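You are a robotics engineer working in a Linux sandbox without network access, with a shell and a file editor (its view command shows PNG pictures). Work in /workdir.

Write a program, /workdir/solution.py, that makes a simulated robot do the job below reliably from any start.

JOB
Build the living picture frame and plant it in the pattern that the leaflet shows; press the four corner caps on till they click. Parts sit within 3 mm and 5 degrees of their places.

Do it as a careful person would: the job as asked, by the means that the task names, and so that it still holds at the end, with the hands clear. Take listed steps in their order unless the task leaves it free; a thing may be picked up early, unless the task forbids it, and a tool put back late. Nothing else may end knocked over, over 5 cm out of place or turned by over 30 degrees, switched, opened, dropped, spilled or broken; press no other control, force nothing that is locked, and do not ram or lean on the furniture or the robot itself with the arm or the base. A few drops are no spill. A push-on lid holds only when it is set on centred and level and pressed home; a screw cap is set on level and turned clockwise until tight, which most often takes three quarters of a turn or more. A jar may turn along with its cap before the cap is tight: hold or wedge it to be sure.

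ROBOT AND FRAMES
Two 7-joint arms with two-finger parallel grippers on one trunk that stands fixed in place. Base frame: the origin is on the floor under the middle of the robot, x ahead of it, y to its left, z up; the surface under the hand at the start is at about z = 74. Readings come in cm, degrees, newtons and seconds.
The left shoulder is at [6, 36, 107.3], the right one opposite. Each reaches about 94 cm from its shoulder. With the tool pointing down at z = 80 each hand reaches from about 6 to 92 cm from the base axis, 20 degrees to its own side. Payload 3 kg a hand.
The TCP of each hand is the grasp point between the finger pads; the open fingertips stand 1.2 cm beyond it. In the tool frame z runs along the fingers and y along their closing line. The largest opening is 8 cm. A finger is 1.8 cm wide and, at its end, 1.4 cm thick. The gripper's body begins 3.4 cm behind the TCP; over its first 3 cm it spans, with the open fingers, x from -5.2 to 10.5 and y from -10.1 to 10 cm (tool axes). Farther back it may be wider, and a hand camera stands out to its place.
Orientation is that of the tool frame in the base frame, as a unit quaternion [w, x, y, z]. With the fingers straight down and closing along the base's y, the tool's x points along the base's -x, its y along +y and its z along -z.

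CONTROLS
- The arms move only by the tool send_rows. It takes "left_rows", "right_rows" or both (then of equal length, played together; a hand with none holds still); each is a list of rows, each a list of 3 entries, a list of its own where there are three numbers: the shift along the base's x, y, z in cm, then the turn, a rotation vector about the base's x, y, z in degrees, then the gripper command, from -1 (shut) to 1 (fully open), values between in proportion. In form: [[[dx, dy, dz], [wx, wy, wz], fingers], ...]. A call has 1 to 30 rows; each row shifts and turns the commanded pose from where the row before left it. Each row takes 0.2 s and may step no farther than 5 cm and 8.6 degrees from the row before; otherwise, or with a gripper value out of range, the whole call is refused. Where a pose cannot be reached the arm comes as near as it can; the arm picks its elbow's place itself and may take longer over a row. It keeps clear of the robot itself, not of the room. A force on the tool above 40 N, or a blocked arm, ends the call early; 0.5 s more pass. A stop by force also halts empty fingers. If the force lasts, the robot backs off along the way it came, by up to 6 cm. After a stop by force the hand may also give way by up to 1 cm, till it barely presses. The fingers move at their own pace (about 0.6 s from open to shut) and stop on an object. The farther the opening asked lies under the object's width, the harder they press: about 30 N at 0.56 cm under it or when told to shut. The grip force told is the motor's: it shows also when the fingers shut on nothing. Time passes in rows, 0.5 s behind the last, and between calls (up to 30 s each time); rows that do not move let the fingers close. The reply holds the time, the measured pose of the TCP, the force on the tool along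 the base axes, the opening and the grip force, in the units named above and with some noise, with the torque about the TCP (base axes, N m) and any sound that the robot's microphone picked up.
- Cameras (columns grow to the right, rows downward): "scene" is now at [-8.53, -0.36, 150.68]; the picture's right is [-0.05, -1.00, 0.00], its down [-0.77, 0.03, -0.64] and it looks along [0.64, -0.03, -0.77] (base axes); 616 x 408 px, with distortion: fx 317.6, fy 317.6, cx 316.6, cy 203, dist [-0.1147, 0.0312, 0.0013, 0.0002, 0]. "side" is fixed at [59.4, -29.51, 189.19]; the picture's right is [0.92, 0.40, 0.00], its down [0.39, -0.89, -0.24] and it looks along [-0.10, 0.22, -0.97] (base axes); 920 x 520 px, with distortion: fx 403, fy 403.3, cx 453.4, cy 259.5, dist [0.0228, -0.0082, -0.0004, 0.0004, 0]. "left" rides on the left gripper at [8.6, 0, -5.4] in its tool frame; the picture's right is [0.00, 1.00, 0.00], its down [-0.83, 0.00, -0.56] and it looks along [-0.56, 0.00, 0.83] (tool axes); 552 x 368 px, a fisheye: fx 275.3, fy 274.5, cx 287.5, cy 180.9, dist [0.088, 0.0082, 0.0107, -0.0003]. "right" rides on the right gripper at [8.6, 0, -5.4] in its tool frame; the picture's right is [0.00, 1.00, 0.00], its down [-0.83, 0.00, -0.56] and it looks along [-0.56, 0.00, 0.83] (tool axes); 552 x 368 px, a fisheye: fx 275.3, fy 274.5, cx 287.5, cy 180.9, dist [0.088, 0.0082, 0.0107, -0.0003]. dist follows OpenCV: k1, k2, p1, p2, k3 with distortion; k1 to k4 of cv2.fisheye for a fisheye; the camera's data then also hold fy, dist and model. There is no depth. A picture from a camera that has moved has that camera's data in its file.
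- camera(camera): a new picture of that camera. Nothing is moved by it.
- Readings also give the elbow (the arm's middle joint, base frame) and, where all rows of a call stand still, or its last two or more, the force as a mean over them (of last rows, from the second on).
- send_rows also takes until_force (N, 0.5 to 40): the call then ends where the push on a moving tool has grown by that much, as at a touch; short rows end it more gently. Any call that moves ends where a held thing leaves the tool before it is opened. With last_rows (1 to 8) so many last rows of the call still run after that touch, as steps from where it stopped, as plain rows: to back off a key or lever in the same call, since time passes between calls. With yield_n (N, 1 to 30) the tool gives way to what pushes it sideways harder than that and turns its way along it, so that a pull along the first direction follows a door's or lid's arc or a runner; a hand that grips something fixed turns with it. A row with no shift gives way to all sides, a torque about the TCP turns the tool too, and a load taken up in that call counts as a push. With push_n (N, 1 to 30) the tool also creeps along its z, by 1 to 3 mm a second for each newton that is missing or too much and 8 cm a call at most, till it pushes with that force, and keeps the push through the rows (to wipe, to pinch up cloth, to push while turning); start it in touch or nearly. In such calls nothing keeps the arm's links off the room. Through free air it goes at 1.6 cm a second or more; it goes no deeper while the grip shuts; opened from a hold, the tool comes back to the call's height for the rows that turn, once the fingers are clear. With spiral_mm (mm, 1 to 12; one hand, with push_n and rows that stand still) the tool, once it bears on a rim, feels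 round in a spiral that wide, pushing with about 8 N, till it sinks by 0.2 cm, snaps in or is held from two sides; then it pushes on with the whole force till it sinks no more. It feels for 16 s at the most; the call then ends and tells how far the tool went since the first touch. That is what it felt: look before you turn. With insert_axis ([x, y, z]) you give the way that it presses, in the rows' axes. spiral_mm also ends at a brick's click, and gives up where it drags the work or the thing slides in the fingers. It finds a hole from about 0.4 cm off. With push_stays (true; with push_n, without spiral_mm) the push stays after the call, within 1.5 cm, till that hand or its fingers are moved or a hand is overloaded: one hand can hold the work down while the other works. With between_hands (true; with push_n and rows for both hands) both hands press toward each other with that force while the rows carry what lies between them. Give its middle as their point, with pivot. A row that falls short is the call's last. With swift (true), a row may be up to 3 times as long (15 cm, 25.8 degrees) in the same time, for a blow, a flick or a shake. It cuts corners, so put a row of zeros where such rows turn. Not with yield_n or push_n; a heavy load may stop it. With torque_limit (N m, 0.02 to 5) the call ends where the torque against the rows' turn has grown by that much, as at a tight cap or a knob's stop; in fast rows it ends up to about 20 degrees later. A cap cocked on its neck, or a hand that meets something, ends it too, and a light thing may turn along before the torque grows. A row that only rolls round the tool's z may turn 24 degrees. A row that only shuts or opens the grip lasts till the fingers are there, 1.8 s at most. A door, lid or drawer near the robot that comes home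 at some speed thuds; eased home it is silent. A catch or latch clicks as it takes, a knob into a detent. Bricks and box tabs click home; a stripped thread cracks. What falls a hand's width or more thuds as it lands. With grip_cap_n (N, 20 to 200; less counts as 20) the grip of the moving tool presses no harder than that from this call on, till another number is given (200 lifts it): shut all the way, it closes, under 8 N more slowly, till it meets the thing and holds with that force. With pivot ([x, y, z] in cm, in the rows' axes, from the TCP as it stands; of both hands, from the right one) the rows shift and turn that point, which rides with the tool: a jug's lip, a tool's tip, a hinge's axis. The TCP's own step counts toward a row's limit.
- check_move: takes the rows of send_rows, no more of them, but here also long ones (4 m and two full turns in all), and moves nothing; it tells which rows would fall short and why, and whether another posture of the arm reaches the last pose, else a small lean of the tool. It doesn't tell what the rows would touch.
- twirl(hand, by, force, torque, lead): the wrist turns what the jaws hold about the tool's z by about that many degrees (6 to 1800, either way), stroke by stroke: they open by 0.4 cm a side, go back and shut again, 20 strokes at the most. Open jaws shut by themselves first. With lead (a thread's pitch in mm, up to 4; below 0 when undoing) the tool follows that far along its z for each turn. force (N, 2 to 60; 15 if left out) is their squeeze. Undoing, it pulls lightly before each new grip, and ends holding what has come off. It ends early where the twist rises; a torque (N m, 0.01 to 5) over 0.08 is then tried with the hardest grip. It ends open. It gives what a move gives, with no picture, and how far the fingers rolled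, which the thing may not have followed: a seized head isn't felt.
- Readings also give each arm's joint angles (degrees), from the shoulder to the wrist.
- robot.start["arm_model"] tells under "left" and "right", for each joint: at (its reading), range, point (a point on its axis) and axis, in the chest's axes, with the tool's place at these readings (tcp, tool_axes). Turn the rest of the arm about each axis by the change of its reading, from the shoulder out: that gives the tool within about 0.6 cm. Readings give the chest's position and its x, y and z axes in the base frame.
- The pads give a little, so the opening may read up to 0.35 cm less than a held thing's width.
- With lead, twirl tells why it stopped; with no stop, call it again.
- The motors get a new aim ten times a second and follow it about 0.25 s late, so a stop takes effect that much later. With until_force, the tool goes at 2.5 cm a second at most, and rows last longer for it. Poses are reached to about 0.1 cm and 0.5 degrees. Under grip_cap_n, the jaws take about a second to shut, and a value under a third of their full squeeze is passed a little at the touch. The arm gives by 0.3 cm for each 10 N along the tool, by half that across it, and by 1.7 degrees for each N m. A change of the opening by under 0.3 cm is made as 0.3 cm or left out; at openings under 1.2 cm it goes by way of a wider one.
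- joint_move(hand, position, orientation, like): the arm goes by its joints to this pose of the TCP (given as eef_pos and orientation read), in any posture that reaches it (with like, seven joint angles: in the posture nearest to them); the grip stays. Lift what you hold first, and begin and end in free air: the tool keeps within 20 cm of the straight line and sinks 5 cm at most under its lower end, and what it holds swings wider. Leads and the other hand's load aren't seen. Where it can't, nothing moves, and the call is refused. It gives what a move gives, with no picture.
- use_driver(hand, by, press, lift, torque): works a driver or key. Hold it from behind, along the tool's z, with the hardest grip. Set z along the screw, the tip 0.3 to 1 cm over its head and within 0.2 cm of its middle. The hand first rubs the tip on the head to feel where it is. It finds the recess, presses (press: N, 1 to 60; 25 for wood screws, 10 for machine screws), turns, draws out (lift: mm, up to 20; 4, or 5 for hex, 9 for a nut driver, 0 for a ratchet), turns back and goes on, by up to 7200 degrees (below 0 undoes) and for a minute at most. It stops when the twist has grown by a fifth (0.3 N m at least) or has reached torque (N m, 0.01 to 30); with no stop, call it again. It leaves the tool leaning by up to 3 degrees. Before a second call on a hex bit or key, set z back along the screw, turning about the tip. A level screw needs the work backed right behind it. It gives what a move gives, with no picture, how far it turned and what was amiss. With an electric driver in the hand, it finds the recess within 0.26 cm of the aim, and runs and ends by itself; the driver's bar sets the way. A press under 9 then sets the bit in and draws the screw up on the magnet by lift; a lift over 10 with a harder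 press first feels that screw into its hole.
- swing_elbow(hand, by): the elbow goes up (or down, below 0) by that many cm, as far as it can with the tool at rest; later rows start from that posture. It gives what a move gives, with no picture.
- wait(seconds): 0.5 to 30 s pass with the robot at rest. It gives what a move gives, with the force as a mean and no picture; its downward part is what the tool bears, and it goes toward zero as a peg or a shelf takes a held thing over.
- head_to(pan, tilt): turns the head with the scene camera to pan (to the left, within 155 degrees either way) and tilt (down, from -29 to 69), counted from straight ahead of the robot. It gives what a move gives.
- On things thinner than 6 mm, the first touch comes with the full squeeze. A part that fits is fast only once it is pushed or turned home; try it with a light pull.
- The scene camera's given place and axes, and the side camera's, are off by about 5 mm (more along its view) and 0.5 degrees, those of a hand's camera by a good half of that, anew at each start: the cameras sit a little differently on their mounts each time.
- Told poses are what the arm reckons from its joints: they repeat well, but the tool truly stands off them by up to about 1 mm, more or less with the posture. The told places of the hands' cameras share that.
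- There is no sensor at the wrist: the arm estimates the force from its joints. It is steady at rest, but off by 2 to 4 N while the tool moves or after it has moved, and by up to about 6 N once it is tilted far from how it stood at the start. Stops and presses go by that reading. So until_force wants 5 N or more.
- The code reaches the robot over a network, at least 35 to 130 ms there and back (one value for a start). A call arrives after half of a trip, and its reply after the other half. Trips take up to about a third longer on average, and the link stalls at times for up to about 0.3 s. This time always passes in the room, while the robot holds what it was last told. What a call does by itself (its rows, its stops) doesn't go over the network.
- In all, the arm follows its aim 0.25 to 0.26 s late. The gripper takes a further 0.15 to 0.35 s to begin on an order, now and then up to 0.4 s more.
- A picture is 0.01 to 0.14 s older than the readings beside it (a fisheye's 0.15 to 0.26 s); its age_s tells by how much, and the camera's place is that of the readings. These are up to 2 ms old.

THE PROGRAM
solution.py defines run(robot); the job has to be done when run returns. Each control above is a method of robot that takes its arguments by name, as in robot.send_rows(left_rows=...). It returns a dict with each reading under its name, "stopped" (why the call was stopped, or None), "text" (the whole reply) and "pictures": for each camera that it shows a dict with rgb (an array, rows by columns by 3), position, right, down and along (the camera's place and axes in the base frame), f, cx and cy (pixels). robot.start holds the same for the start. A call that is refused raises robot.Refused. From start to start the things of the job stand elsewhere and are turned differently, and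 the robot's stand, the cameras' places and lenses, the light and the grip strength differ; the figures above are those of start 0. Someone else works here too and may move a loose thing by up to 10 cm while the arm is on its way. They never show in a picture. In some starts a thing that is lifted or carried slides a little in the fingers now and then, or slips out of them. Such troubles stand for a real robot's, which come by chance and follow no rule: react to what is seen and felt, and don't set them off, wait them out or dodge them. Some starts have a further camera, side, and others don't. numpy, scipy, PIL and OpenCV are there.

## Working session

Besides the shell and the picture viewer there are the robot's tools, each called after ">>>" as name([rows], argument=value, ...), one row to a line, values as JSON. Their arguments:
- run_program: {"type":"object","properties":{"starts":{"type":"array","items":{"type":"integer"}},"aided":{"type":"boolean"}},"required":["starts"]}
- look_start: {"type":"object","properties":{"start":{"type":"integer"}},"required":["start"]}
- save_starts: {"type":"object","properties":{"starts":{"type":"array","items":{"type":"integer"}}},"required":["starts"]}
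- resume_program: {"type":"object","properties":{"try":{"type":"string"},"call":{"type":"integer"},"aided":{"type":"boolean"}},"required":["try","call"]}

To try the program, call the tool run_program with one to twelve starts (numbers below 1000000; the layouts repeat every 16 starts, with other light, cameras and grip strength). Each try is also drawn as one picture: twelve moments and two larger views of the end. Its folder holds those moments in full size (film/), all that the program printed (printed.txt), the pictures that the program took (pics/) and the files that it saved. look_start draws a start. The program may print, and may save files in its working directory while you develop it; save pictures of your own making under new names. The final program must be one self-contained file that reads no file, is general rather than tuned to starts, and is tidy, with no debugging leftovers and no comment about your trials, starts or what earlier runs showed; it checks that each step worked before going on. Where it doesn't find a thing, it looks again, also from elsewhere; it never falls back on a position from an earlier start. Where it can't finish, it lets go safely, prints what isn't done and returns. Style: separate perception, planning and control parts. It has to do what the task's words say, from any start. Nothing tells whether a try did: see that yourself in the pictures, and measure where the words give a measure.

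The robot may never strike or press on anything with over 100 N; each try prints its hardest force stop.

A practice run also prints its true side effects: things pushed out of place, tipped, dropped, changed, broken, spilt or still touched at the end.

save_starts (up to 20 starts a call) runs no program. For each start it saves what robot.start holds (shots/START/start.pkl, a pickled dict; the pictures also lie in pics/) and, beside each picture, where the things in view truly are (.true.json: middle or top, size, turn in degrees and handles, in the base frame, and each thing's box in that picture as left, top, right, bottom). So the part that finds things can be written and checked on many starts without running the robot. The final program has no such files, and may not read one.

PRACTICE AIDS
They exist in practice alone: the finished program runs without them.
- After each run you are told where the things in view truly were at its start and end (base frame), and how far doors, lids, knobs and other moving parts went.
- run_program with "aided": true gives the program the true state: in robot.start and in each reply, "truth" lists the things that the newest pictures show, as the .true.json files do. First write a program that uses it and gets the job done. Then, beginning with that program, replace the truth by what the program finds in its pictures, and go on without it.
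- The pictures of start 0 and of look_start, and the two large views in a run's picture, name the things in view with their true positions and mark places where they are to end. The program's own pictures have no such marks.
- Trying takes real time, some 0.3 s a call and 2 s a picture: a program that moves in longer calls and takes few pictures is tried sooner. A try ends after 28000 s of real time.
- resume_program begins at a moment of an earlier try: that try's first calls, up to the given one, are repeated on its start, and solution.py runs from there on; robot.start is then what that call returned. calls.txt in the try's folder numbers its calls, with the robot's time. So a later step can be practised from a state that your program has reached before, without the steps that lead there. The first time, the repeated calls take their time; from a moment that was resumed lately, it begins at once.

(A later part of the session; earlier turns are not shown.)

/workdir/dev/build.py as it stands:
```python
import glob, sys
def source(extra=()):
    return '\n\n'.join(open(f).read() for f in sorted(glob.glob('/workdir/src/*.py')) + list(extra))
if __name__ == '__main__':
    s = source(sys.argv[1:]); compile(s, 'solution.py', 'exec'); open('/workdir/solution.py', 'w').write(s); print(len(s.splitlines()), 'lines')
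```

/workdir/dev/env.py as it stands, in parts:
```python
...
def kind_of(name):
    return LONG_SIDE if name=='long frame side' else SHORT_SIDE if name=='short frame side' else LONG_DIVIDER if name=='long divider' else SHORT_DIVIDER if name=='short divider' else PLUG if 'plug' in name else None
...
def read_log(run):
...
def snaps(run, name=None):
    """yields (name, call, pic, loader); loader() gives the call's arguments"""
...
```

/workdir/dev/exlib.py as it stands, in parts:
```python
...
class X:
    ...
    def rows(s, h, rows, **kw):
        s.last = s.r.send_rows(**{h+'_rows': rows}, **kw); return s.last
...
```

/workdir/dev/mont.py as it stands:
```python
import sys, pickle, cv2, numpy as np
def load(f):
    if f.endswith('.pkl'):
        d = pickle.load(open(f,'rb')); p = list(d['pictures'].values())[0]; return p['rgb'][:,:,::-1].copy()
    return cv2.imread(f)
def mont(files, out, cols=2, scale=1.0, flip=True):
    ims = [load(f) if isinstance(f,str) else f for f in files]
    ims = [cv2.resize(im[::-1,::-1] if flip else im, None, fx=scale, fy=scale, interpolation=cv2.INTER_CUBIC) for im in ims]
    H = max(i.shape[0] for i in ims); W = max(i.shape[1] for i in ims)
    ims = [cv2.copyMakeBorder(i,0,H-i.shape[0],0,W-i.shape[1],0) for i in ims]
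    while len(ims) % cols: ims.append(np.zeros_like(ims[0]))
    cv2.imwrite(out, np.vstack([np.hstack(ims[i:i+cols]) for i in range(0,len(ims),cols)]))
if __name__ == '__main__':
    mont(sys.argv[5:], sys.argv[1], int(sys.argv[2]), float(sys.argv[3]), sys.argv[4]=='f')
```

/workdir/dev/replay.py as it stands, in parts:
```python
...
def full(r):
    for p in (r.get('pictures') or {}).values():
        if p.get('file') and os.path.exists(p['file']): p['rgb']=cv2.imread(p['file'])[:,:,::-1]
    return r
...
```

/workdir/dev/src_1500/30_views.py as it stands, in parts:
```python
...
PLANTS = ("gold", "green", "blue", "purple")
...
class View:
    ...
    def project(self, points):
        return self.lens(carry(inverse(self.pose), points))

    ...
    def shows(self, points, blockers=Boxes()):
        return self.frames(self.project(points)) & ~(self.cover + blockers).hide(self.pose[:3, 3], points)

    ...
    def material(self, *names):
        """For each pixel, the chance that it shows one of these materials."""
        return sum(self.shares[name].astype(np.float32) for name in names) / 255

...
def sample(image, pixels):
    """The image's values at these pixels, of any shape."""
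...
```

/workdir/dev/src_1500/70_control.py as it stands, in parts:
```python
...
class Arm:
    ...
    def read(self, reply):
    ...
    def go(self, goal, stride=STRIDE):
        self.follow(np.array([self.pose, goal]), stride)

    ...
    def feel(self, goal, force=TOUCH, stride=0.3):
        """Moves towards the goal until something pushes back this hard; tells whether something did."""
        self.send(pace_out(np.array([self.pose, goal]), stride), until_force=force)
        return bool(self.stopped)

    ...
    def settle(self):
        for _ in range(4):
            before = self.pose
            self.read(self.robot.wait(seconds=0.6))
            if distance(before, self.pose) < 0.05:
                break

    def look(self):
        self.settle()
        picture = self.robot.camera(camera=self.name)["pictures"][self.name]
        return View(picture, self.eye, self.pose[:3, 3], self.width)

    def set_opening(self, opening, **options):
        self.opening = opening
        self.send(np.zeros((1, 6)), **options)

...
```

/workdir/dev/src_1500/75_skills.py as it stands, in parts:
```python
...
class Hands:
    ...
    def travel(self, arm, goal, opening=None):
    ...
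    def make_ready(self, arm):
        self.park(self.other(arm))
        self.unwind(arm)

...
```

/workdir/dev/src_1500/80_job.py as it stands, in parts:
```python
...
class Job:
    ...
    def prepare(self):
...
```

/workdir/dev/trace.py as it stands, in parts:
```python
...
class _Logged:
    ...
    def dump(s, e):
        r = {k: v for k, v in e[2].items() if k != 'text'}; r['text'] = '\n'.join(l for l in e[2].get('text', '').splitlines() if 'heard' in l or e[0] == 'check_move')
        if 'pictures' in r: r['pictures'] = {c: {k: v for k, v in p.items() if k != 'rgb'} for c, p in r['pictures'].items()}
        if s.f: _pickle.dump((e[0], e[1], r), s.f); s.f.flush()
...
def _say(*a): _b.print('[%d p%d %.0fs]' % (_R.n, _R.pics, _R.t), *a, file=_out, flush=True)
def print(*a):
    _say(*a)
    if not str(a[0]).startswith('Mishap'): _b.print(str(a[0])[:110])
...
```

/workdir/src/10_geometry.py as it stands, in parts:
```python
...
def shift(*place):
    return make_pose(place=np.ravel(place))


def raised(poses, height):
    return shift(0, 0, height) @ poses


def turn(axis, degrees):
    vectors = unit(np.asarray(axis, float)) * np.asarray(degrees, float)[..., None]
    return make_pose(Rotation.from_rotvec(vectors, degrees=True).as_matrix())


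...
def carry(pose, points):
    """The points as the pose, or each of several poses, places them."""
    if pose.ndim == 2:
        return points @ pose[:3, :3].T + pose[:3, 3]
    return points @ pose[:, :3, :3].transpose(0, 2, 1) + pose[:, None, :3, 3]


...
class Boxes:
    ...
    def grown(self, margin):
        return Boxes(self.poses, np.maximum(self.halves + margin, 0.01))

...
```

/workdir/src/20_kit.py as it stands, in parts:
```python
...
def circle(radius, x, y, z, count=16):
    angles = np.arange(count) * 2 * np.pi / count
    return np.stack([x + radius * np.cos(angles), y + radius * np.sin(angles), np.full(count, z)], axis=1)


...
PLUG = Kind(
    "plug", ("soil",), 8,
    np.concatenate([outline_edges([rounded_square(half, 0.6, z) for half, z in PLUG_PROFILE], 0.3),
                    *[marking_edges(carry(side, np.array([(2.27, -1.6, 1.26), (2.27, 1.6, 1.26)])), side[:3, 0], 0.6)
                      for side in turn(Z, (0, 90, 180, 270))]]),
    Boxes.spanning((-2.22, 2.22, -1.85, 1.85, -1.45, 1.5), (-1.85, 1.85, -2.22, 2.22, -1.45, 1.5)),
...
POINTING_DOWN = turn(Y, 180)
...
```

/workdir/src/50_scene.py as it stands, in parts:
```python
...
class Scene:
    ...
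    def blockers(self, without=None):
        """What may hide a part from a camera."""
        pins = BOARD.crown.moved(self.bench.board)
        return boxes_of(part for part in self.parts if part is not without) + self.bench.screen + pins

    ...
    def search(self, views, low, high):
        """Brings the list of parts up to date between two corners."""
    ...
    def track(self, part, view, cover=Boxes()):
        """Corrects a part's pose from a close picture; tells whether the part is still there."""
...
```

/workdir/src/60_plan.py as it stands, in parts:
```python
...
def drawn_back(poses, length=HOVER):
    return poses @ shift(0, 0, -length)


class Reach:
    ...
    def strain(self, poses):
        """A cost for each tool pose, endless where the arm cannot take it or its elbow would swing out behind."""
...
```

```bash
cd /workdir/dev; cat > nat.py <<'E'
"""natural slip-outs: where the part was when it left the fingers, and where it was found"""
from env import *
import re
nruns=0; rows=[]; lifts=Counter()
for d in sorted(glob.glob('/workdir/runs/0*')):
    run=os.path.basename(d)
    if not os.path.exists(d+'/trace.txt') or int(run[:3])<20 or 'INJECT' in open(d+'/trace.txt').read(): continue
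    T=open(d+'/trace.txt').read().splitlines()
    if not any('PLAN' in l for l in T): continue
    nruns+=1; L=None
    B=next(np.array(re.findall(r'-?[\d.]+',l.split('cal')[1])[:3],float) for l in T if '] cal [' in l)
    hold=0
    for i,l in enumerate(T):
        if '  hold' in l: hold=float(re.search(r' (\d+)s\]',l)[1])
        if 'slipped out' in l and 'Mishap' in l:
            L=L or read_log(run); n=int(l[1:].split()[0]); name,kw,r=L[n]; t=float(re.search(r' (\d+)s\]',l)[1])
            h='left' if 'left_rows' in kw else 'right' if 'right_rows' in kw else None
            p=np.array(r[h+'_eef_pos'])-B if h else np.full(3,np.nan)
            nx=next((x for x in T[i:] if '] search' in x),'').split(' new ')[-1].split(' missing')[0]
            m=re.search(r'\[(-?[\d.]+), (-?[\d.]+), ([\d.]+)\] t(\d+)',nx); q=np.array(m.groups(),float) if m else np.full(4,np.nan); q[:3]-=B
            rows.append((run,l.split('the ')[1].split(' slipped')[0],t-hold,p,q))
print(nruns,'runs',len(rows),'slip-outs',Counter(r[1] for r in rows))
print('delay',np.sort([r[2] for r in rows]))
for r in rows:
    if not (abs(r[4][0])>9 or abs(r[4][1])>15) or (abs(r[3][0])<9 and abs(r[3][1])<15): print(r[0],r[1],r[2],r[3].round(1),r[4].round(1))
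E
python3 nat.py
```

```text
52 runs 42 slip-outs Counter({'plug': 27, 'cap': 12, 'short divider': 1, 'short side': 1, 'long divider': 1})
delay [ 1.  1.  2.  2.  2.  2.  2.  3.  3.  3.  3.  3.  3.  3.  3.  3.  4.  4.  4.  4.  4.  4.  4.  4.  5.  5.  5.  5.  5.  6.  6.  7.  7.  7.  7.  8.  8.  9.  9. 17. 20. 25.]
022_start44 cap 5.0 [  8.8 -12.5   8.3] [ 11.6 -16.2  -0.5   0. ]
023_start44 cap 6.0 [  7.6 -14.9   9.3] [  9.6 -17.9  -0.4  90. ]
029_start41 cap 8.0 [-8.9  1.1  9.3] [-9.8 -3.  -0.5  0. ]
031_start155 plug 17.0 [ 2.8 -8.8 11.7] [ 2.9 -8.5  1.5  0. ]
031_start155 plug 7.0 [-2.9  2.8 11.8] [0.1 0.3 1.5 0. ]
031_start32 plug 9.0 [ 2.8 -8.4 11.7] [ 1.6 -1.9  2.1 85. ]
031_start44 plug 9.0 [ 2.7  2.8 11.7] [ 2.4 -0.9  2.1 85. ]
```

```bash
cd /workdir/dev; cat ex9.py; cat > ex10.py <<'E'
def _run(robot):
    job = Job(robot); job.prepare(); h = job.hands; arm = job.arms[0]
    for plant in PLANTS:
        ps = [p for p in job.scene.parts if p.plant == plant and p.tilt < 3]
        part = min(ps, key=lambda p: arm.reach.strain(raised(shift(p.place) @ POINTING_DOWN, 4)))
        h.make_ready(arm)
        for yaw, z in ((0, 3.3), (45, 3.3), (0, 3.9), (0, 4.6), (90, 3.6)):
            tools = [part.pose @ t @ turn(Z, yaw) @ shift(0, 0, z) @ POINTING_DOWN for t in PLUG.twins]
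            tool = min(tools, key=arm.reach.strain)
            try:
                h.travel(arm, drawn_back(tool), 6.0); job.scene.track(part, arm.look())
                tool = min([part.pose @ t @ turn(Z, yaw) @ shift(0, 0, z) @ POINTING_DOWN for t in PLUG.twins], key=arm.reach.strain)
                arm.feel(tool, stride=.5); arm.set_opening(0.0, grip_cap_n=20); arm.settle(); w = arm.width
                arm.go(raised(tool, 3), 1.); arm.settle(); r = robot.camera(camera='left')
                t = min((t for t in r['truth'] if 'plug' in t['name']), key=lambda t: np.linalg.norm(t['centre'] - part.place))
                _say('CROWN', plant, yaw, z, 'w %.2f %.2f' % (w, arm.width), np.array(t['centre']) - part.place, t['tilt'])
                arm.feel(tool); arm.set_opening(6.0); arm.go(drawn_back(tool))
            except Mishap as m: _say('CROWN', m)
E
cd ..; python3 dev/build.py dev/trace.py dev/ex10.py
```

```text
def _run(robot):
    job = Job(robot); job.prepare(); hands, scene = job.hands, job.scene
    slots = scene.steps[-1]
    def shot(arm, tag):
        v = arm.look(); _keep('shot', scene, arm.load, v, tag); _say('  shot', tag)
    for n in range(20):
        plugs = sorted((p for p in scene.parts if p.kind is PLUG), key=lambda p: p.place[1])
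        part, slot = plugs[n % min(len(plugs), 6)], slots[(n * 3 + n // 8) % 8]
        try:
            plan = plan_straight_in(scene, job.arms, [(slot, part)])
            if not plan: continue
            leg = plan.legs[0]; arm = leg.arm; hands.make_ready(arm)
            _say('PLAN', _part(part), _leg(leg, part))
            hands.travel(arm, drawn_back(leg.tool_at(part)), leg.opening)
            if not scene.track(part, arm.look()): raise Mishap('gone', part.place, part)
            home = part.pose.copy()
            hands.grasp(leg, part); shot(arm, 'ref')
            hands.lift_out(arm); hands.lift_clear(arm); shot(arm, 'lifted')
            hands.travel(arm, carrying_pose(arm, leg.goal @ arm.grasp, job.bench.level)); shot(arm, 'hover')
            arm.go(raised(leg.goal @ arm.grasp, 1.5), 0.5); arm.go(raised(leg.goal @ arm.grasp, 0.5), 0.3); shot(arm, 'low')
            hands.lift_clear(arm); hands.set_down(arm, home)
            part.pose = home
        except Mishap as m:
            print('Mishap', m); job.doubt(m.place, m.lost); job.take_stock(0)
2627 lines
```

>>> run_program(starts=[0], aided=true)

```text
start 0: the program ran to its end; ended at 492 s after 313 calls; force stops 0; side effects: none; picture: runs/035_start0/film.png
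truly, at the start (base frame, cm): long frame side middle [55.0, -24.0, 76.9], turned 0.0 degrees; short frame side middle [75.6, -44.7, 76.9], turned 178.0 degrees; long frame side middle [55.0, -29.5, 76.9], turned 0.0 degrees; short frame side middle [61.5, -40.2, 76.9], turned 0.0 degrees; long divider middle [41.5, -4.5, 76.8], turned -90.0 degrees; short divider middle [44.5, -36.0, 76.6], turned 0.0 degrees; short divider middle [44.5, -40.5, 76.6], turned 0.0 degrees; short divider middle [44.5, -45.0, 76.6], turned 0.0 degrees; purple echeveria plug middle [56.4, 15.6, 77.8], turned 93.0 degrees; blue echeveria plug middle [41.2, 38.5, 77.8], turned 105.0 degrees; golden sedum plug middle [65.8, 14.0, 77.9], turned 136.0 degrees; houseleek plug middle [46.5, 17.4, 77.8], turned -90.0 degrees; houseleek plug middle [48.9, 36.6, 77.8], turned 134.0 degrees; golden sedum plug middle [46.5, 26.2, 77.9], turned -90.0 degrees; blue echeveria plug middle [67.9, 25.2, 77.8], turned -173.0 degrees; purple echeveria plug middle [70.2, 35.8, 77.8], turned 38.0 degrees
truly, at the end (base frame, cm): long frame side middle [55.0, -24.0, 76.9], turned 0.0 degrees; short frame side middle [75.6, -44.7, 76.9], turned 178.0 degrees; long frame side middle [55.0, -29.5, 76.9], turned 0.0 degrees; short frame side middle [61.5, -40.2, 76.9], turned 0.0 degrees; long divider middle [41.5, -4.5, 76.8], turned -90.0 degrees; short divider middle [44.5, -36.0, 76.6], turned 0.0 degrees; short divider middle [44.5, -40.5, 76.6], turned 0.0 degrees; short divider middle [44.5, -45.0, 76.6], turned 0.0 degrees; purple echeveria plug middle [56.4, 15.6, 77.8], turned 93.0 degrees; blue echeveria plug middle [41.2, 38.5, 77.8], turned 105.0 degrees; golden sedum plug middle [65.8,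 14.0, 77.9], turned 136.0 degrees; houseleek plug middle [46.5, 17.4, 77.8], turned -90.0 degrees; houseleek plug middle [49.2, 36.7, 77.8], turned 109.0 degrees; golden sedum plug middle [56.1, 25.1, 77.9], turned -93.0 degrees; blue echeveria plug middle [67.8, 25.7, 77.8], turned -176.0 degrees; purple echeveria plug middle [70.4, 37.5, 77.8], turned 7.0 degrees
```

```bash
cd /workdir; grep CROWN runs/035_start0/trace.txt | cut -c1-140
```

```text
[85 p23 144s] CROWN gold 0 3.3 w 0.00 0.00 [ 0.09 -8.86  1.36] 0
[97 p25 164s] CROWN gold 45 3.3 w 0.00 0.00 [ 0.09 -8.86  1.36] 0
[109 p27 183s] CROWN gold 0 3.9 w 0.00 0.00 [ 0.09 -8.86  1.36] 0
[121 p29 201s] CROWN gold 0 4.6 w 0.00 0.00 [ 0.09 -8.86  1.36] 0
[133 p31 219s] CROWN gold 90 3.6 w 0.00 0.00 [ 0.09 -8.86  1.36] 0
[145 p33 238s] CROWN green 0 3.3 w 2.80 2.80 [-0.02 -0.02  4.26] 0
[157 p35 257s] CROWN green 45 3.3 w 3.00 3.00 [ 0.02 -0.14  4.25] 1
[169 p37 276s] CROWN green 0 3.9 w 2.80 2.80 [-0.05 -0.05  4.14] 0
[181 p39 294s] CROWN green 0 4.6 w 1.98 1.98 [0.33 0.27 4.13] 0
[193 p41 311s] CROWN green 90 3.6 w 2.78 2.78 [0.13 0.04 4.23] 1
[205 p43 330s] CROWN blue 0 3.3 w 3.08 3.08 [-0.01  0.17  4.26] 0
[217 p45 348s] CROWN blue 45 3.3 w 2.84 2.84 [ 0.02 -0.2   4.35] 1
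[229 p47 367s] CROWN blue 0 3.9 w 3.08 3.08 [0.03 0.   4.34] 1
[241 p49 384s] CROWN blue 0 4.6 w 2.52 2.52 [-0.04 -0.01  4.33] 3
[253 p51 401s] CROWN blue 90 3.6 w 3.06 3.06 [-0.01  0.09  4.12] 1
[266 p53 421s] CROWN purple 0 3.3 w 3.16 3.16 [-0.21  0.09  4.54] 2
[278 p55 439s] CROWN purple 45 3.3 w 3.64 3.64 [0.08 0.   4.34] 0
[290 p57 458s] CROWN purple 0 3.9 w 3.14 3.14 [-0.12  0.2   4.33] 1
[302 p59 475s] CROWN purple 0 4.6 w 1.60 1.58 [0.73 0.56 3.92] 2
[312 p60 492s] CROWN the left arm did not get through: stopped in row 5 (left hand): the held thing left the tool; the commanded pose is now
```

```bash
cd /workdir/dev; cat > u10.py <<'E'
from env import *
import sys
rows=[]
ring=circle(1.0,0,0,3.1,12)
for run in sorted(os.path.basename(r) for a in sys.argv[2:] for r in glob.glob(f'/workdir/runs/{a}*')):
    L=read_log(run); pics=[r for n,kw,r in L if n=='camera']
    for n,c,p,ld in snaps(run,'examine'):
        if p>200: break
        sc,slot,part,views,board=ld(); kind=slot.kind
        if kind is not PLUG: continue
        seat=board@slot.pose
        T=[t for v in views for t in pics[v.pic-1].get('truth') or [] if kind_of(t['name']) is kind]
        want=seat[:3,3]+Z*1.43
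        t=min(T,key=lambda t:np.linalg.norm(t['centre']-want),default=None)
        d=np.linalg.norm(t['centre']-want) if t else 9; ok=d<.6 and t['tilt']<4
        pts=carry(seat,ring); bl=sc.blockers(part).grown(-.3); f=[]
        for ims in ([v.material(slot.plant) for v in views],[v.material(*PLANTS) for v in views],[1-v.material('soil','red','pale') for v in views]):
            S=np.array([np.where(v.shows(pts,bl),sample(im,v.project(pts)),np.nan) for v,im in zip(views,ims)])
            f+=[np.nanmean(S) if np.isfinite(S).any() else 0]
        rows.append((run,p,slot.plant,len(views),ok,d,t and t['tilt'],*f))
pickle.dump(rows,open(sys.argv[1],'wb'))
E
python3 u10.py /tmp/a.pkl 033 032 & cd /workdir/dev; python3 u10.py /tmp/b.pkl 034 029 028; wait; python3 - <<'E'
import pickle,numpy as np
R=pickle.load(open('/tmp/a.pkl','rb'))+pickle.load(open('/tmp/b.pkl','rb'))
for pl in ('gold','green','blue','purple'):
    r=np.array([x[7:] for x in R if x[2]==pl and x[4]]); print(pl,len(r),[np.sort(c)[:4].round(2).tolist() for c in r.T],np.median(r,0).round(2))
w=[x for x in R if not x[4] and x[5]<1.2]
for x in sorted(w,key=lambda x:-x[8])[:10]: print(x[:4],round(x[5],2),x[6],np.round(x[7:],2))
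E
```

```text
gold 67 [[0.5699999928474426, 0.6200000047683716, 0.6399999856948853, 0.6399999856948853], [0.5699999928474426, 0.6200000047683716, 0.6399999856948853, 0.6399999856948853], [0.7799999713897705, 0.800000011920929, 0.8199999928474426, 0.8199999928474426]] [0.73 0.73 0.92]
green 70 [[0.8199999928474426, 0.8299999833106995, 0.8299999833106995, 0.8299999833106995], [0.8399999737739563, 0.8600000143051147, 0.8700000047683716, 0.8700000047683716], [0.8999999761581421, 0.9100000262260437, 0.9100000262260437, 0.9100000262260437]] [0.91 0.92 0.97]
blue 63 [[0.3400000035762787, 0.36000001430511475, 0.36000001430511475, 0.36000001430511475], [0.4300000071525574, 0.44999998807907104, 0.47999998927116394, 0.5], [0.9399999976158142, 0.9399999976158142, 0.9700000286102295, 0.9700000286102295]] [0.65 0.69 1.  ]
purple 66 [[0.9700000286102295, 0.9800000190734863, 0.9800000190734863, 0.9900000095367432], [0.9700000286102295, 0.9800000190734863, 0.9900000095367432, 0.9900000095367432], [0.9900000095367432, 1.0, 1.0, 1.0]] [1. 1. 1.]
('034_start74', 96, 'purple', 4) 0.79 35 [0.51 0.52 0.54]
('034_start74', 92, 'purple', 4) 0.85 38 [0.42 0.43 0.44]
('034_start76', 147, 'blue', 4) 0.73 33 [0.21 0.24 0.48]
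('034_start76', 161, 'blue', 4) 0.74 33 [0.22 0.24 0.44]
('034_start76', 114, 'blue', 4) 0.8 34 [0.22 0.24 0.46]
('034_start76', 183, 'blue', 4) 0.74 33 [0.2  0.24 0.43]
('034_start76', 165, 'blue', 4) 0.75 33 [0.2  0.24 0.43]
('034_start76', 151, 'blue', 4) 0.74 33 [0.2  0.23 0.46]
('034_start76', 179, 'blue', 4) 0.75 33 [0.18 0.22 0.43]
('034_start76', 169, 'blue', 4) 0.75 33 [0.21 0.22 0.46]
```

```bash
cd /workdir; ls; ls src dev; wc -l src/*.py
```

```text
dev
pics
runs
shots
solution.py
src
start0
dev:
anom.py
b1.py
b2.py
ba2.pkl
ba_cam.pkl
ba_tool.pkl
blk.py
build.py
c1.py
c2.py
c3.py
c4.py
cal.pkl
chk1.py
chk2.py
chk3.py
chk4.py
chk5.py
chk6.py
cmd.py
cmd2.py
colours.pkl
e1.py
ed.py
elb.py
env.py
ex1.py
ex10.py
ex2.py
ex3.py
ex4.py
ex5.py
ex6.py
ex7.py
ex8.py
ex9.py
exlib.py
fk.py
h1.py
h2.py
h3.py
h4.py
h5.py
judge.py
k1.py
k2.py
k3.py
k4.py
k5.py
l1.pkl
l1.py
l2.py
lg.py
lint.py
m1.py
m2.py
meas.py
mont.py
nat.py
p1.py
p2.py
p3.py
p4.py
p5.py
p6.py
p7.py
p8.py
p9.py
pe2.py
plugerr.py
plughist.py
pv.py
q1.py
q2.py
q3.py
q4.py
q5.py
q6.py
q7.py
q8.py
r1.py
r2.py
r3.py
r4.py
r5.py
r6.py
replay.py
slides.py
slips.py
src_1030
src_1200
src_1300
src_1500
sreg.py
sv.py
t1.py
t10.py
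t11.py
t12.py
t13.py
t14.py
t15.py
t2.py
t3.py
t4.py
t5.py
t6.py
t7.py
t8.py
t9.py
tr.sh
trace.py
u1.py
u10.py
u2.py
u3.py
u4.py
u5.py
u6.py
u7.py
u8.py
u9.py
x1.py

src:
10_geometry.py
20_kit.py
30_views.py
35_fit.py
40_bench.py
45_find.py
50_scene.py
60_plan.py
70_control.py
75_skills.py
80_job.py
   177 src/10_geometry.py
   192 src/20_kit.py
   154 src/30_views.py
   158 src/35_fit.py
   150 src/40_bench.py
   241 src/45_find.py
   273 src/50_scene.py
   467 src/60_plan.py
   173 src/70_control.py
   304 src/75_skills.py
   212 src/80_job.py
  2501 total
```

```bash
cd /workdir; cat src/10_geometry.py src/20_kit.py
```

```text
"""Builds the living picture frame and plants it in the pattern of the leaflet.

The file has five parts: geometry, the kit's models, perception, planning and
control; the job itself comes last. Lengths are in cm, angles in degrees, and a
pose is a 4 x 4 matrix in the robot's base frame unless it says otherwise.
"""
import itertools
from collections import Counter
from contextlib import suppress
from dataclasses import dataclass, field
from functools import cache, cached_property

import cv2
import numpy as np
from scipy.ndimage import uniform_filter
from scipy.optimize import linear_sum_assignment
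from scipy.spatial.transform import Rotation

# ======================================================================
# Geometry
# ======================================================================

X, Y, Z = np.eye(3)


def unit(vectors):
    return vectors / np.maximum(np.linalg.norm(vectors, axis=-1, keepdims=True), 1e-9)


def make_pose(axes=np.eye(3), place=(0.0, 0.0, 0.0)):
    pose = np.zeros(np.shape(axes)[:-2] + (4, 4))
    pose[..., :3, :3], pose[..., :3, 3], pose[..., 3, 3] = axes, place, 1.0
    return pose


def shift(*place):
    return make_pose(place=np.ravel(place))


def raised(poses, height):
    return shift(0, 0, height) @ poses


def turn(axis, degrees):
    vectors = unit(np.asarray(axis, float)) * np.asarray(degrees, float)[..., None]
    return make_pose(Rotation.from_rotvec(vectors, degrees=True).as_matrix())


def small_motion(steps):
    """The pose for three shifts followed by a rotation vector."""
    steps = np.asarray(steps, float)
    return make_pose(Rotation.from_rotvec(steps[..., 3:], degrees=True).as_matrix(), steps[..., :3])


def rotation_vector(pose):
    return Rotation.from_matrix(pose[..., :3, :3]).as_rotvec(degrees=True)


def inverse(pose):
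    return np.linalg.inv(pose)


def carry(pose, points):
    """The points as the pose, or each of several poses, places them."""
    if pose.ndim == 2:
        return points @ pose[:3, :3].T + pose[:3, 3]
    return points @ pose[:, :3, :3].transpose(0, 2, 1) + pose[:, None, :3, 3]


def angle_between(a, b):
    return np.degrees(np.arccos(np.clip(np.sum(unit(a) * unit(b), axis=-1), -1.0, 1.0)))


def swing(source, target):
    """The least turn that takes one direction into another."""
    axis = np.cross(source, target)
    return turn(axis if np.linalg.norm(axis) > 1e-6 else X, angle_between(source, target))


def turned_in_place(pose, rotation):
    return make_pose(rotation[..., :3, :3] @ pose[..., :3, :3], pose[..., :3, 3])


def distance(a, b):
    return float(np.linalg.norm(a[:3, 3] - b[:3, 3]))


def small_size(motion):
    """One measure for a small motion, in which 10 degrees count as much as 1 cm."""
    return float(np.linalg.norm(motion[:3, 3]) + np.linalg.norm(rotation_vector(motion)) / 10)


class Boxes:
    """A set of oriented boxes, the stand-in for anything solid."""

    def __init__(self, poses=(), halves=()):
        self.poses = np.reshape(np.asarray(poses, float), (-1, 4, 4))
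        self.halves = np.reshape(np.asarray(halves, float), (-1, 3))

    @classmethod
    def spanning(cls, *spans):
        """Boxes along the axes, each given as (x0, x1, y0, y1, z0, z1)."""
        spans = np.reshape(spans, (-1, 3, 2))
        return cls([shift(span.mean(1)) for span in spans], np.abs(np.diff(spans)) / 2)

    @classmethod
    def union(cls, sets):
        return sum(sets, cls())

    def __add__(self, other):
        return Boxes(np.concatenate([self.poses, other.poses]), np.concatenate([self.halves, other.halves]))

    def moved(self, pose):
        return Boxes(pose @ self.poses, self.halves)

    def grown(self, margin):
        return Boxes(self.poses, np.maximum(self.halves + margin, 0.01))

    def near(self, point, radius):
        keep = np.linalg.norm(np.maximum(np.abs(self.local(point[None])[:, 0]) - self.halves, 0), axis=1) < radius
        return Boxes(self.poses[keep], self.halves[keep])

    def local(self, points):
        """The points in every box's own frame: boxes x points x 3."""
        return (points[None] - self.poses[:, None, :3, 3]) @ self.poses[:, :3, :3]

    def corners(self):
        signs = np.array(list(itertools.product((-1, 1), repeat=3)))
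        return carry(self.poses, signs * self.halves[:, None])

    def pieces(self, length):
        """The same solid, cut into boxes that are no longer than this."""
        poses, halves = [], []
        for pose, half in zip(self.poses, self.halves):
            counts = np.ceil(2 * half / length).astype(int)
            for index in np.ndindex(*counts):
                poses.append(pose @ shift((2 * np.array(index) + 1 - counts) * half / counts))
                halves.append(half / counts)
        return Boxes(poses, halves)

    def contain(self, points):
        inside = np.zeros(len(points), bool)
        for pose, half in zip(self.poses, self.halves):
            inside |= (np.abs((points - pose[:3, 3]) @ pose[:3, :3]) < half).all(1)
        return inside

    def hide(self, eye, points):
        """For each point, whether a box lies between it and the eye."""
        start = self.local(eye[None])
        ray = self.local(points) - start
        ray[np.abs(ray) < 1e-9] = 1e-9
        middle, spread = -start / ray, self.halves[:, None] / np.abs(ray)
        enter, leave = (middle - spread).max(2), (middle + spread).min(2)
        return ((enter < leave) & (enter < 1) & (leave > 0)).any(0)

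    def clearance(self, others, poses, enough=2.0):
        """The gap to the other boxes for each pose of these (below 0: they overlap)."""
        result = np.full(len(poses), enough)
        for own, half in zip(self.poses, self.halves):
            placed = poses @ own
            offsets = others.local(placed[:, :3, 3])
            apart = np.linalg.norm(np.maximum(np.abs(offsets) - others.halves[:, None], 0), axis=2)
            box, row = np.nonzero(apart < np.linalg.norm(half) + enough)
            axes = others.poses[box, :3, :3].transpose(0, 2, 1) @ placed[row, :3, :3]
            np.minimum.at(result, row, separation(others.halves[box], half, axes, offsets[box, row]))
        return result


def separation(half_a, half_b, axes, offset):
    """The widest gap along any separating axis; box b has these axes and this offset in box a's frame."""
    own = np.broadcast_to(np.eye(3), axes.shape)
    theirs = axes.transpose(0, 2, 1)
    crossed = np.cross(own[:, :, None], theirs[:, None]).reshape(-1, 9, 3)
    tests = unit(np.concatenate([own, theirs, crossed], axis=1))
    gaps = np.abs(tests @ offset[:, :, None])[..., 0] - (np.abs(tests) @ half_a[:, :, None])[..., 0]
    gaps -= np.abs(tests @ axes) @ half_b
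    return np.where(np.linalg.norm(tests, axis=2) > 0.5, gaps, -np.inf).max(1)
# ======================================================================
# The kit, the workplace and the hand
# ======================================================================

PIN_X, PIN_Y, PIN_HEIGHT = 6.4, 12.2, 4.95
BOARD_THICKNESS, GROOVE_DEPTH, FRAME_HEIGHT, CELL_PITCH = 1.2, 0.4, 4.0, 5.8
MAT_THICKNESS, WALL_GAP = 0.9, 14.7
CROWN_HEIGHT = 3.1   # of the middle of a plant's leaves, over the middle of its soil
LEAFLET_SIZE, LEAFLET_GAP, LEAFLET_LEAN = (42.0, 29.7), 15.3, 30.0


def outline_edges(rings, spacing):
    """Samples the edges of the solid that these closed rings span.

    Each row holds a point, the edge's direction and the normals of the two faces that meet there.
    """
    rings = np.asarray(rings, float)
    ahead = np.roll(rings, -1, axis=1)
    axis = unit(np.cross(rings[0], ahead[0]).sum(0))
    if axis @ (rings[-1] - rings[0]).mean(0) < 0:
        return outline_edges(rings[::-1], spacing)
    walls = unit(np.cross(ahead[:-1] - rings[:-1] + ahead[1:] - rings[1:], rings[1:] - rings[:-1]))
    lid = np.broadcast_to(axis, walls[:1].shape)
    faces = np.concatenate([-lid, walls, lid])
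    edges = [(rings, ahead, faces[:-1], faces[1:]), (rings[:-1], rings[1:], walls, np.roll(walls, 1, axis=1))]
    rows = []
    for group in edges:
        for start, end, first, second in zip(*(part.reshape(-1, 3) for part in group)):
            count = max(1, round(np.linalg.norm(end - start) / spacing))
            rows += [(start + (end - start) * (i + 0.5) / count, unit(end - start), first, second)
                     for i in range(count)]
    return np.array(rows)


def marking_edges(ring, normal, spacing):
    """Samples a closed line that lies in a face, such as the rim of a hole."""
    rows = []
    for start, end in zip(ring, np.roll(ring, -1, axis=0)):
        count = max(1, round(np.linalg.norm(end - start) / spacing))
        rows += [(start + (end - start) * (i + 0.5) / count, unit(end - start), normal, normal) for i in range(count)]
    return np.array(rows)


def circle(radius, x, y, z, count=16):
    angles = np.arange(count) * 2 * np.pi / count
    return np.stack([x + radius * np.cos(angles), y + radius * np.sin(angles), np.full(count, z)], axis=1)


def rectangle(half_x, half_y, z):
    return np.array([(-half_x, -half_y, z), (half_x, -half_y, z), (half_x, half_y, z), (-half_x, half_y, z)])


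def rounded_square(half, radius, z):
    angles = np.radians([quarter * 90 + step * 30 for quarter in range(4) for step in range(4)])
    centres = np.repeat([(1, 1), (-1, 1), (-1, -1), (1, -1)], 4, axis=0) * (half - radius)
    return np.c_[centres + radius * np.c_[np.cos(angles), np.sin(angles)], np.full(16, z)]


def round_block(radius, bottom, top):
    return Boxes.union(Boxes.spanning((-radius, radius, -0.55 * radius, 0.55 * radius, bottom, top)).moved(turn(Z, angle))
                       for angle in (0, 60, 120))


def slat_edges(half_profile, thickness, holes=()):
    """A slat along x, from the half of its side view at positive x, listed from the bottom up."""
    profile = list(half_profile) + [(-x, z) for x, z in reversed(half_profile)]
    rings = [[(x, y, z) for x, z in profile] for y in (-thickness / 2, thickness / 2)]
    rims = [marking_edges(circle(0.39, side * x, 0, z, 12), Z * facing, 1.0)
            for x, z, facing in holes for side in (-1, 1)]
    return np.concatenate([outline_edges(rings, 0.45), *rims])


@dataclass(eq=False)
class Kind:
    """A sort of part. Its frame has x along its length and z up, as it sits in the finished picture."""
    name: str
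    materials: tuple
    count: int
    edges: np.ndarray
    body: Boxes
    bites: tuple          # how far the fingertips may reach down it, the best first
    entry: float          # how far over its seat it may first touch something
    symmetry: int = 2
    rounding: float = 0.0
    taper: float = 0.0    # how far it may rock between the pads, because its sides slant
    crown: Boxes = field(default_factory=Boxes)
    bearing: Boxes = None  # where flat pads get a hold on it, if that is not all of its body

    @cached_property
    def solid(self):
        return self.body + self.crown

    @cached_property
    def half(self):
        return np.abs(self.edges[:, 0]).max((0,))

    @cached_property
    def core(self):
        """Boxes that lie inside the body and may hide its edges."""
        return self.body.grown(-0.13) if self.is_slat else Boxes()

    @property
    def is_slat(self):
        return self.symmetry == 2

    @cached_property
    def rests(self):
        """The ways in which the part may lie: upright, on its side and upside down."""
        return np.array([turn(X, angle) for angle in (0, 90, 180)])

    def depth(self, poses):
        """How far the part's lowest point lies under its middle."""
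        return -(poses[..., 2, :3] @ self.edges[::2, 0].T).min(-1)

    @cached_property
    def twins(self):
        """The turns that leave the part looking the same."""
        return np.array([turn(Z, 360 * k / self.symmetry) for k in range(self.symmetry)])


def notch(middle):
    return [(middle + 0.65, 1.9), (middle + 0.45, 1.7), (middle + 0.45, 0.2),
            (middle - 0.45, 0.2), (middle - 0.45, 1.7), (middle - 0.65, 1.9)]


CAP_PROFILE = ((0.88, -0.76), (0.88, 0.44), (0.65, 0.64), (0.25, 0.76))
PLUG_PROFILE = ((1.85, -1.5), (2.04, -1.32), (2.27, 1.26), (2.18, 1.5))
LONG_SIDE = Kind(
    "long side", ("red",), 2,
    slat_edges([(13.2, -2), (13.2, 0), (11.2, 0), (11.2, 2)], 2.0, [(PIN_Y, 0, 1), (PIN_Y, -2, -1)]),
    Boxes.spanning((-13.2, 13.2, -1, 1, -2, 0), (-11.2, 11.2, -1, 1, -2, 2)), (2.3, 1.7, 0.95), 4.95, rounding=0.1)
SHORT_SIDE = Kind(
    "short side", ("red",), 2,
    slat_edges([(5.4, -2), (5.4, 0), (7.4, 0), (7.4, 2)], 2.0, [(PIN_X, 2, 1), (PIN_X, 0, -1)]),
    Boxes.spanning((-7.4, 7.4, -1, 1, 0, 2), (-5.4, 5.4, -1, 1, -2, 2)), (2.3, 1.7, 0.95), 2.95, rounding=0.1)
LONG_DIVIDER = Kind(
    "long divider", ("pale",), 1,
    slat_edges([(11.05, -1.9), (11.15, -1.8), (11.15, 1.65), (10.9, 1.9), *notch(CELL_PITCH), *notch(0)[:3]], 0.8),
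    Boxes.spanning((-11.15, 11.15, -0.4, 0.4, -1.9, 0.2),
                   *[(side * a, side * b, -0.4, 0.4, -1.9, 1.9) for a, b in ((0.45, 5.35), (6.25, 11.15))
                     for side in (-1, 1)]), (2.2, 1.6, 0.65), 4.4)
SHORT_DIVIDER = Kind(
    "short divider", ("pale",), 3,
    slat_edges([(0.45, 0), (0.45, -1.5), (0.65, -1.7), (5.15, -1.7), (5.3, -1.55), (5.3, 1.45), (5.05, 1.7)], 0.8),
    Boxes.spanning((-5.3, 5.3, -0.4, 0.4, 0, 1.7),
                   *[(side * 0.45, side * 5.3, -0.4, 0.4, -1.7, 1.7) for side in (-1, 1)]), (2.0, 1.5, 0.65), 4.0)
CAP = Kind(
    "cap", ("brass", "gold"), 4,
    np.concatenate([outline_edges([circle(radius, 0, 0, z, 24) for radius, z in CAP_PROFILE], 0.25),
                    marking_edges(circle(0.33, 0, 0, -0.76, 12), -Z, 1.0)]),
    round_block(0.85, -0.74, 0.74), (1.2, 1.4, 0.95), 0.95, symmetry=24,
    bearing=Boxes.spanning((-0.12, 0.12, -0.9, 0.9, -0.76, 0.44), (-0.25, 0.25, -0.25, 0.25, -0.76, 0.76)))
PLUG = Kind(
    "plug", ("soil",), 8,
    np.concatenate([outline_edges([rounded_square(half, 0.6, z) for half, z in PLUG_PROFILE], 0.3),
                    *[marking_edges(carry(side, np.array([(2.27, -1.6, 1.26), (2.27, 1.6, 1.26)])), side[:3, 0], 0.6)
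                      for side in turn(Z, (0, 90, 180, 270))]]),
    Boxes.spanning((-2.22, 2.22, -1.85, 1.85, -1.45, 1.5), (-1.85, 1.85, -2.22, 2.22, -1.45, 1.5)),
    (0.9, 2.2), 4.0, symmetry=4, taper=3.5,
    crown=Boxes.spanning((-0.5, 0.5, -0.5, 0.5, 1.5, 2.5)) + round_block(1.85, 2.2, 3.4) + round_block(1.35, 3.0, 4.45))
KINDS = (LONG_SIDE, SHORT_SIDE, CAP, LONG_DIVIDER, SHORT_DIVIDER, PLUG)

# The board's frame lies in the middle of its top, with x towards the leaflet and y to the left.
PINS = [(x * PIN_X, y * PIN_Y) for x in (1, -1) for y in (1, -1)]
CELLS = [(x * CELL_PITCH, y * CELL_PITCH) for x in (0.5, -0.5) for y in (1.5, 0.5, -0.5, -1.5)]
BOARD = Kind(
    "base board", ("pale",), 1,
    np.concatenate([outline_edges([rectangle(7.4, 13.2, z) for z in (-BOARD_THICKNESS, 0)], 0.5),
                    marking_edges(rectangle(0.45, 11.2, 0), Z, 0.7)]),
    Boxes.spanning((-7.4, 7.4, -13.2, 13.2, -BOARD_THICKNESS, 0)), (), 0.0,
    crown=Boxes.spanning(*[(x - 0.3, x + 0.3, y - 0.3, y + 0.3, 0, PIN_HEIGHT) for x, y in PINS]))

# The hand in the tool's frame.
FINGERTIP = 1.2
CAMERA_MOUNT = make_pose(np.array([(0, 1, 0), (-0.8274, 0, -0.5616), (-0.5616, 0, 0.8274)]).T, (8.6, 0, -5.4))
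POINTING_DOWN = turn(Y, 180)
PALM = Boxes.spanning((-2.3, 2.3, -10.2, 10.2, -7.0, -3.4), (-3.2, 3.2, -10.4, 10.4, -11.5, -6.5),
                      (-5.2, -2.0, -1.9, 1.9, -8.1, -4.2))
CAMERA_BODY = Boxes.spanning((7.3, 11.3, -1.7, 1.7, -8.4, -4.6), (3.0, 8.0, -1.0, 1.0, -10.0, -6.3))
WRIST = Boxes.spanning((-6.5, 6.5, -8.5, 8.5, -15.0, -10.5), (-5.5, 5.5, -5.5, 5.5, -29.0, -15.0))


def fingers(opening):
    inner = opening / 2
    one = Boxes.spanning((-0.9, 0.9, inner, inner + 1.45, -0.8, FINGERTIP),
                         (-1.05, 1.05, inner + 1.0, inner + 2.65, -3.5, -2.3))
    one += Boxes([shift(0, inner + 1.56, -0.72) @ turn(X, 19.4)], [(0.95, 0.5, 1.85)])
    return one + one.moved(turn(Z, 180))


def hand_boxes(opening):
    return fingers(opening) + PALM + CAMERA_BODY + WRIST
```

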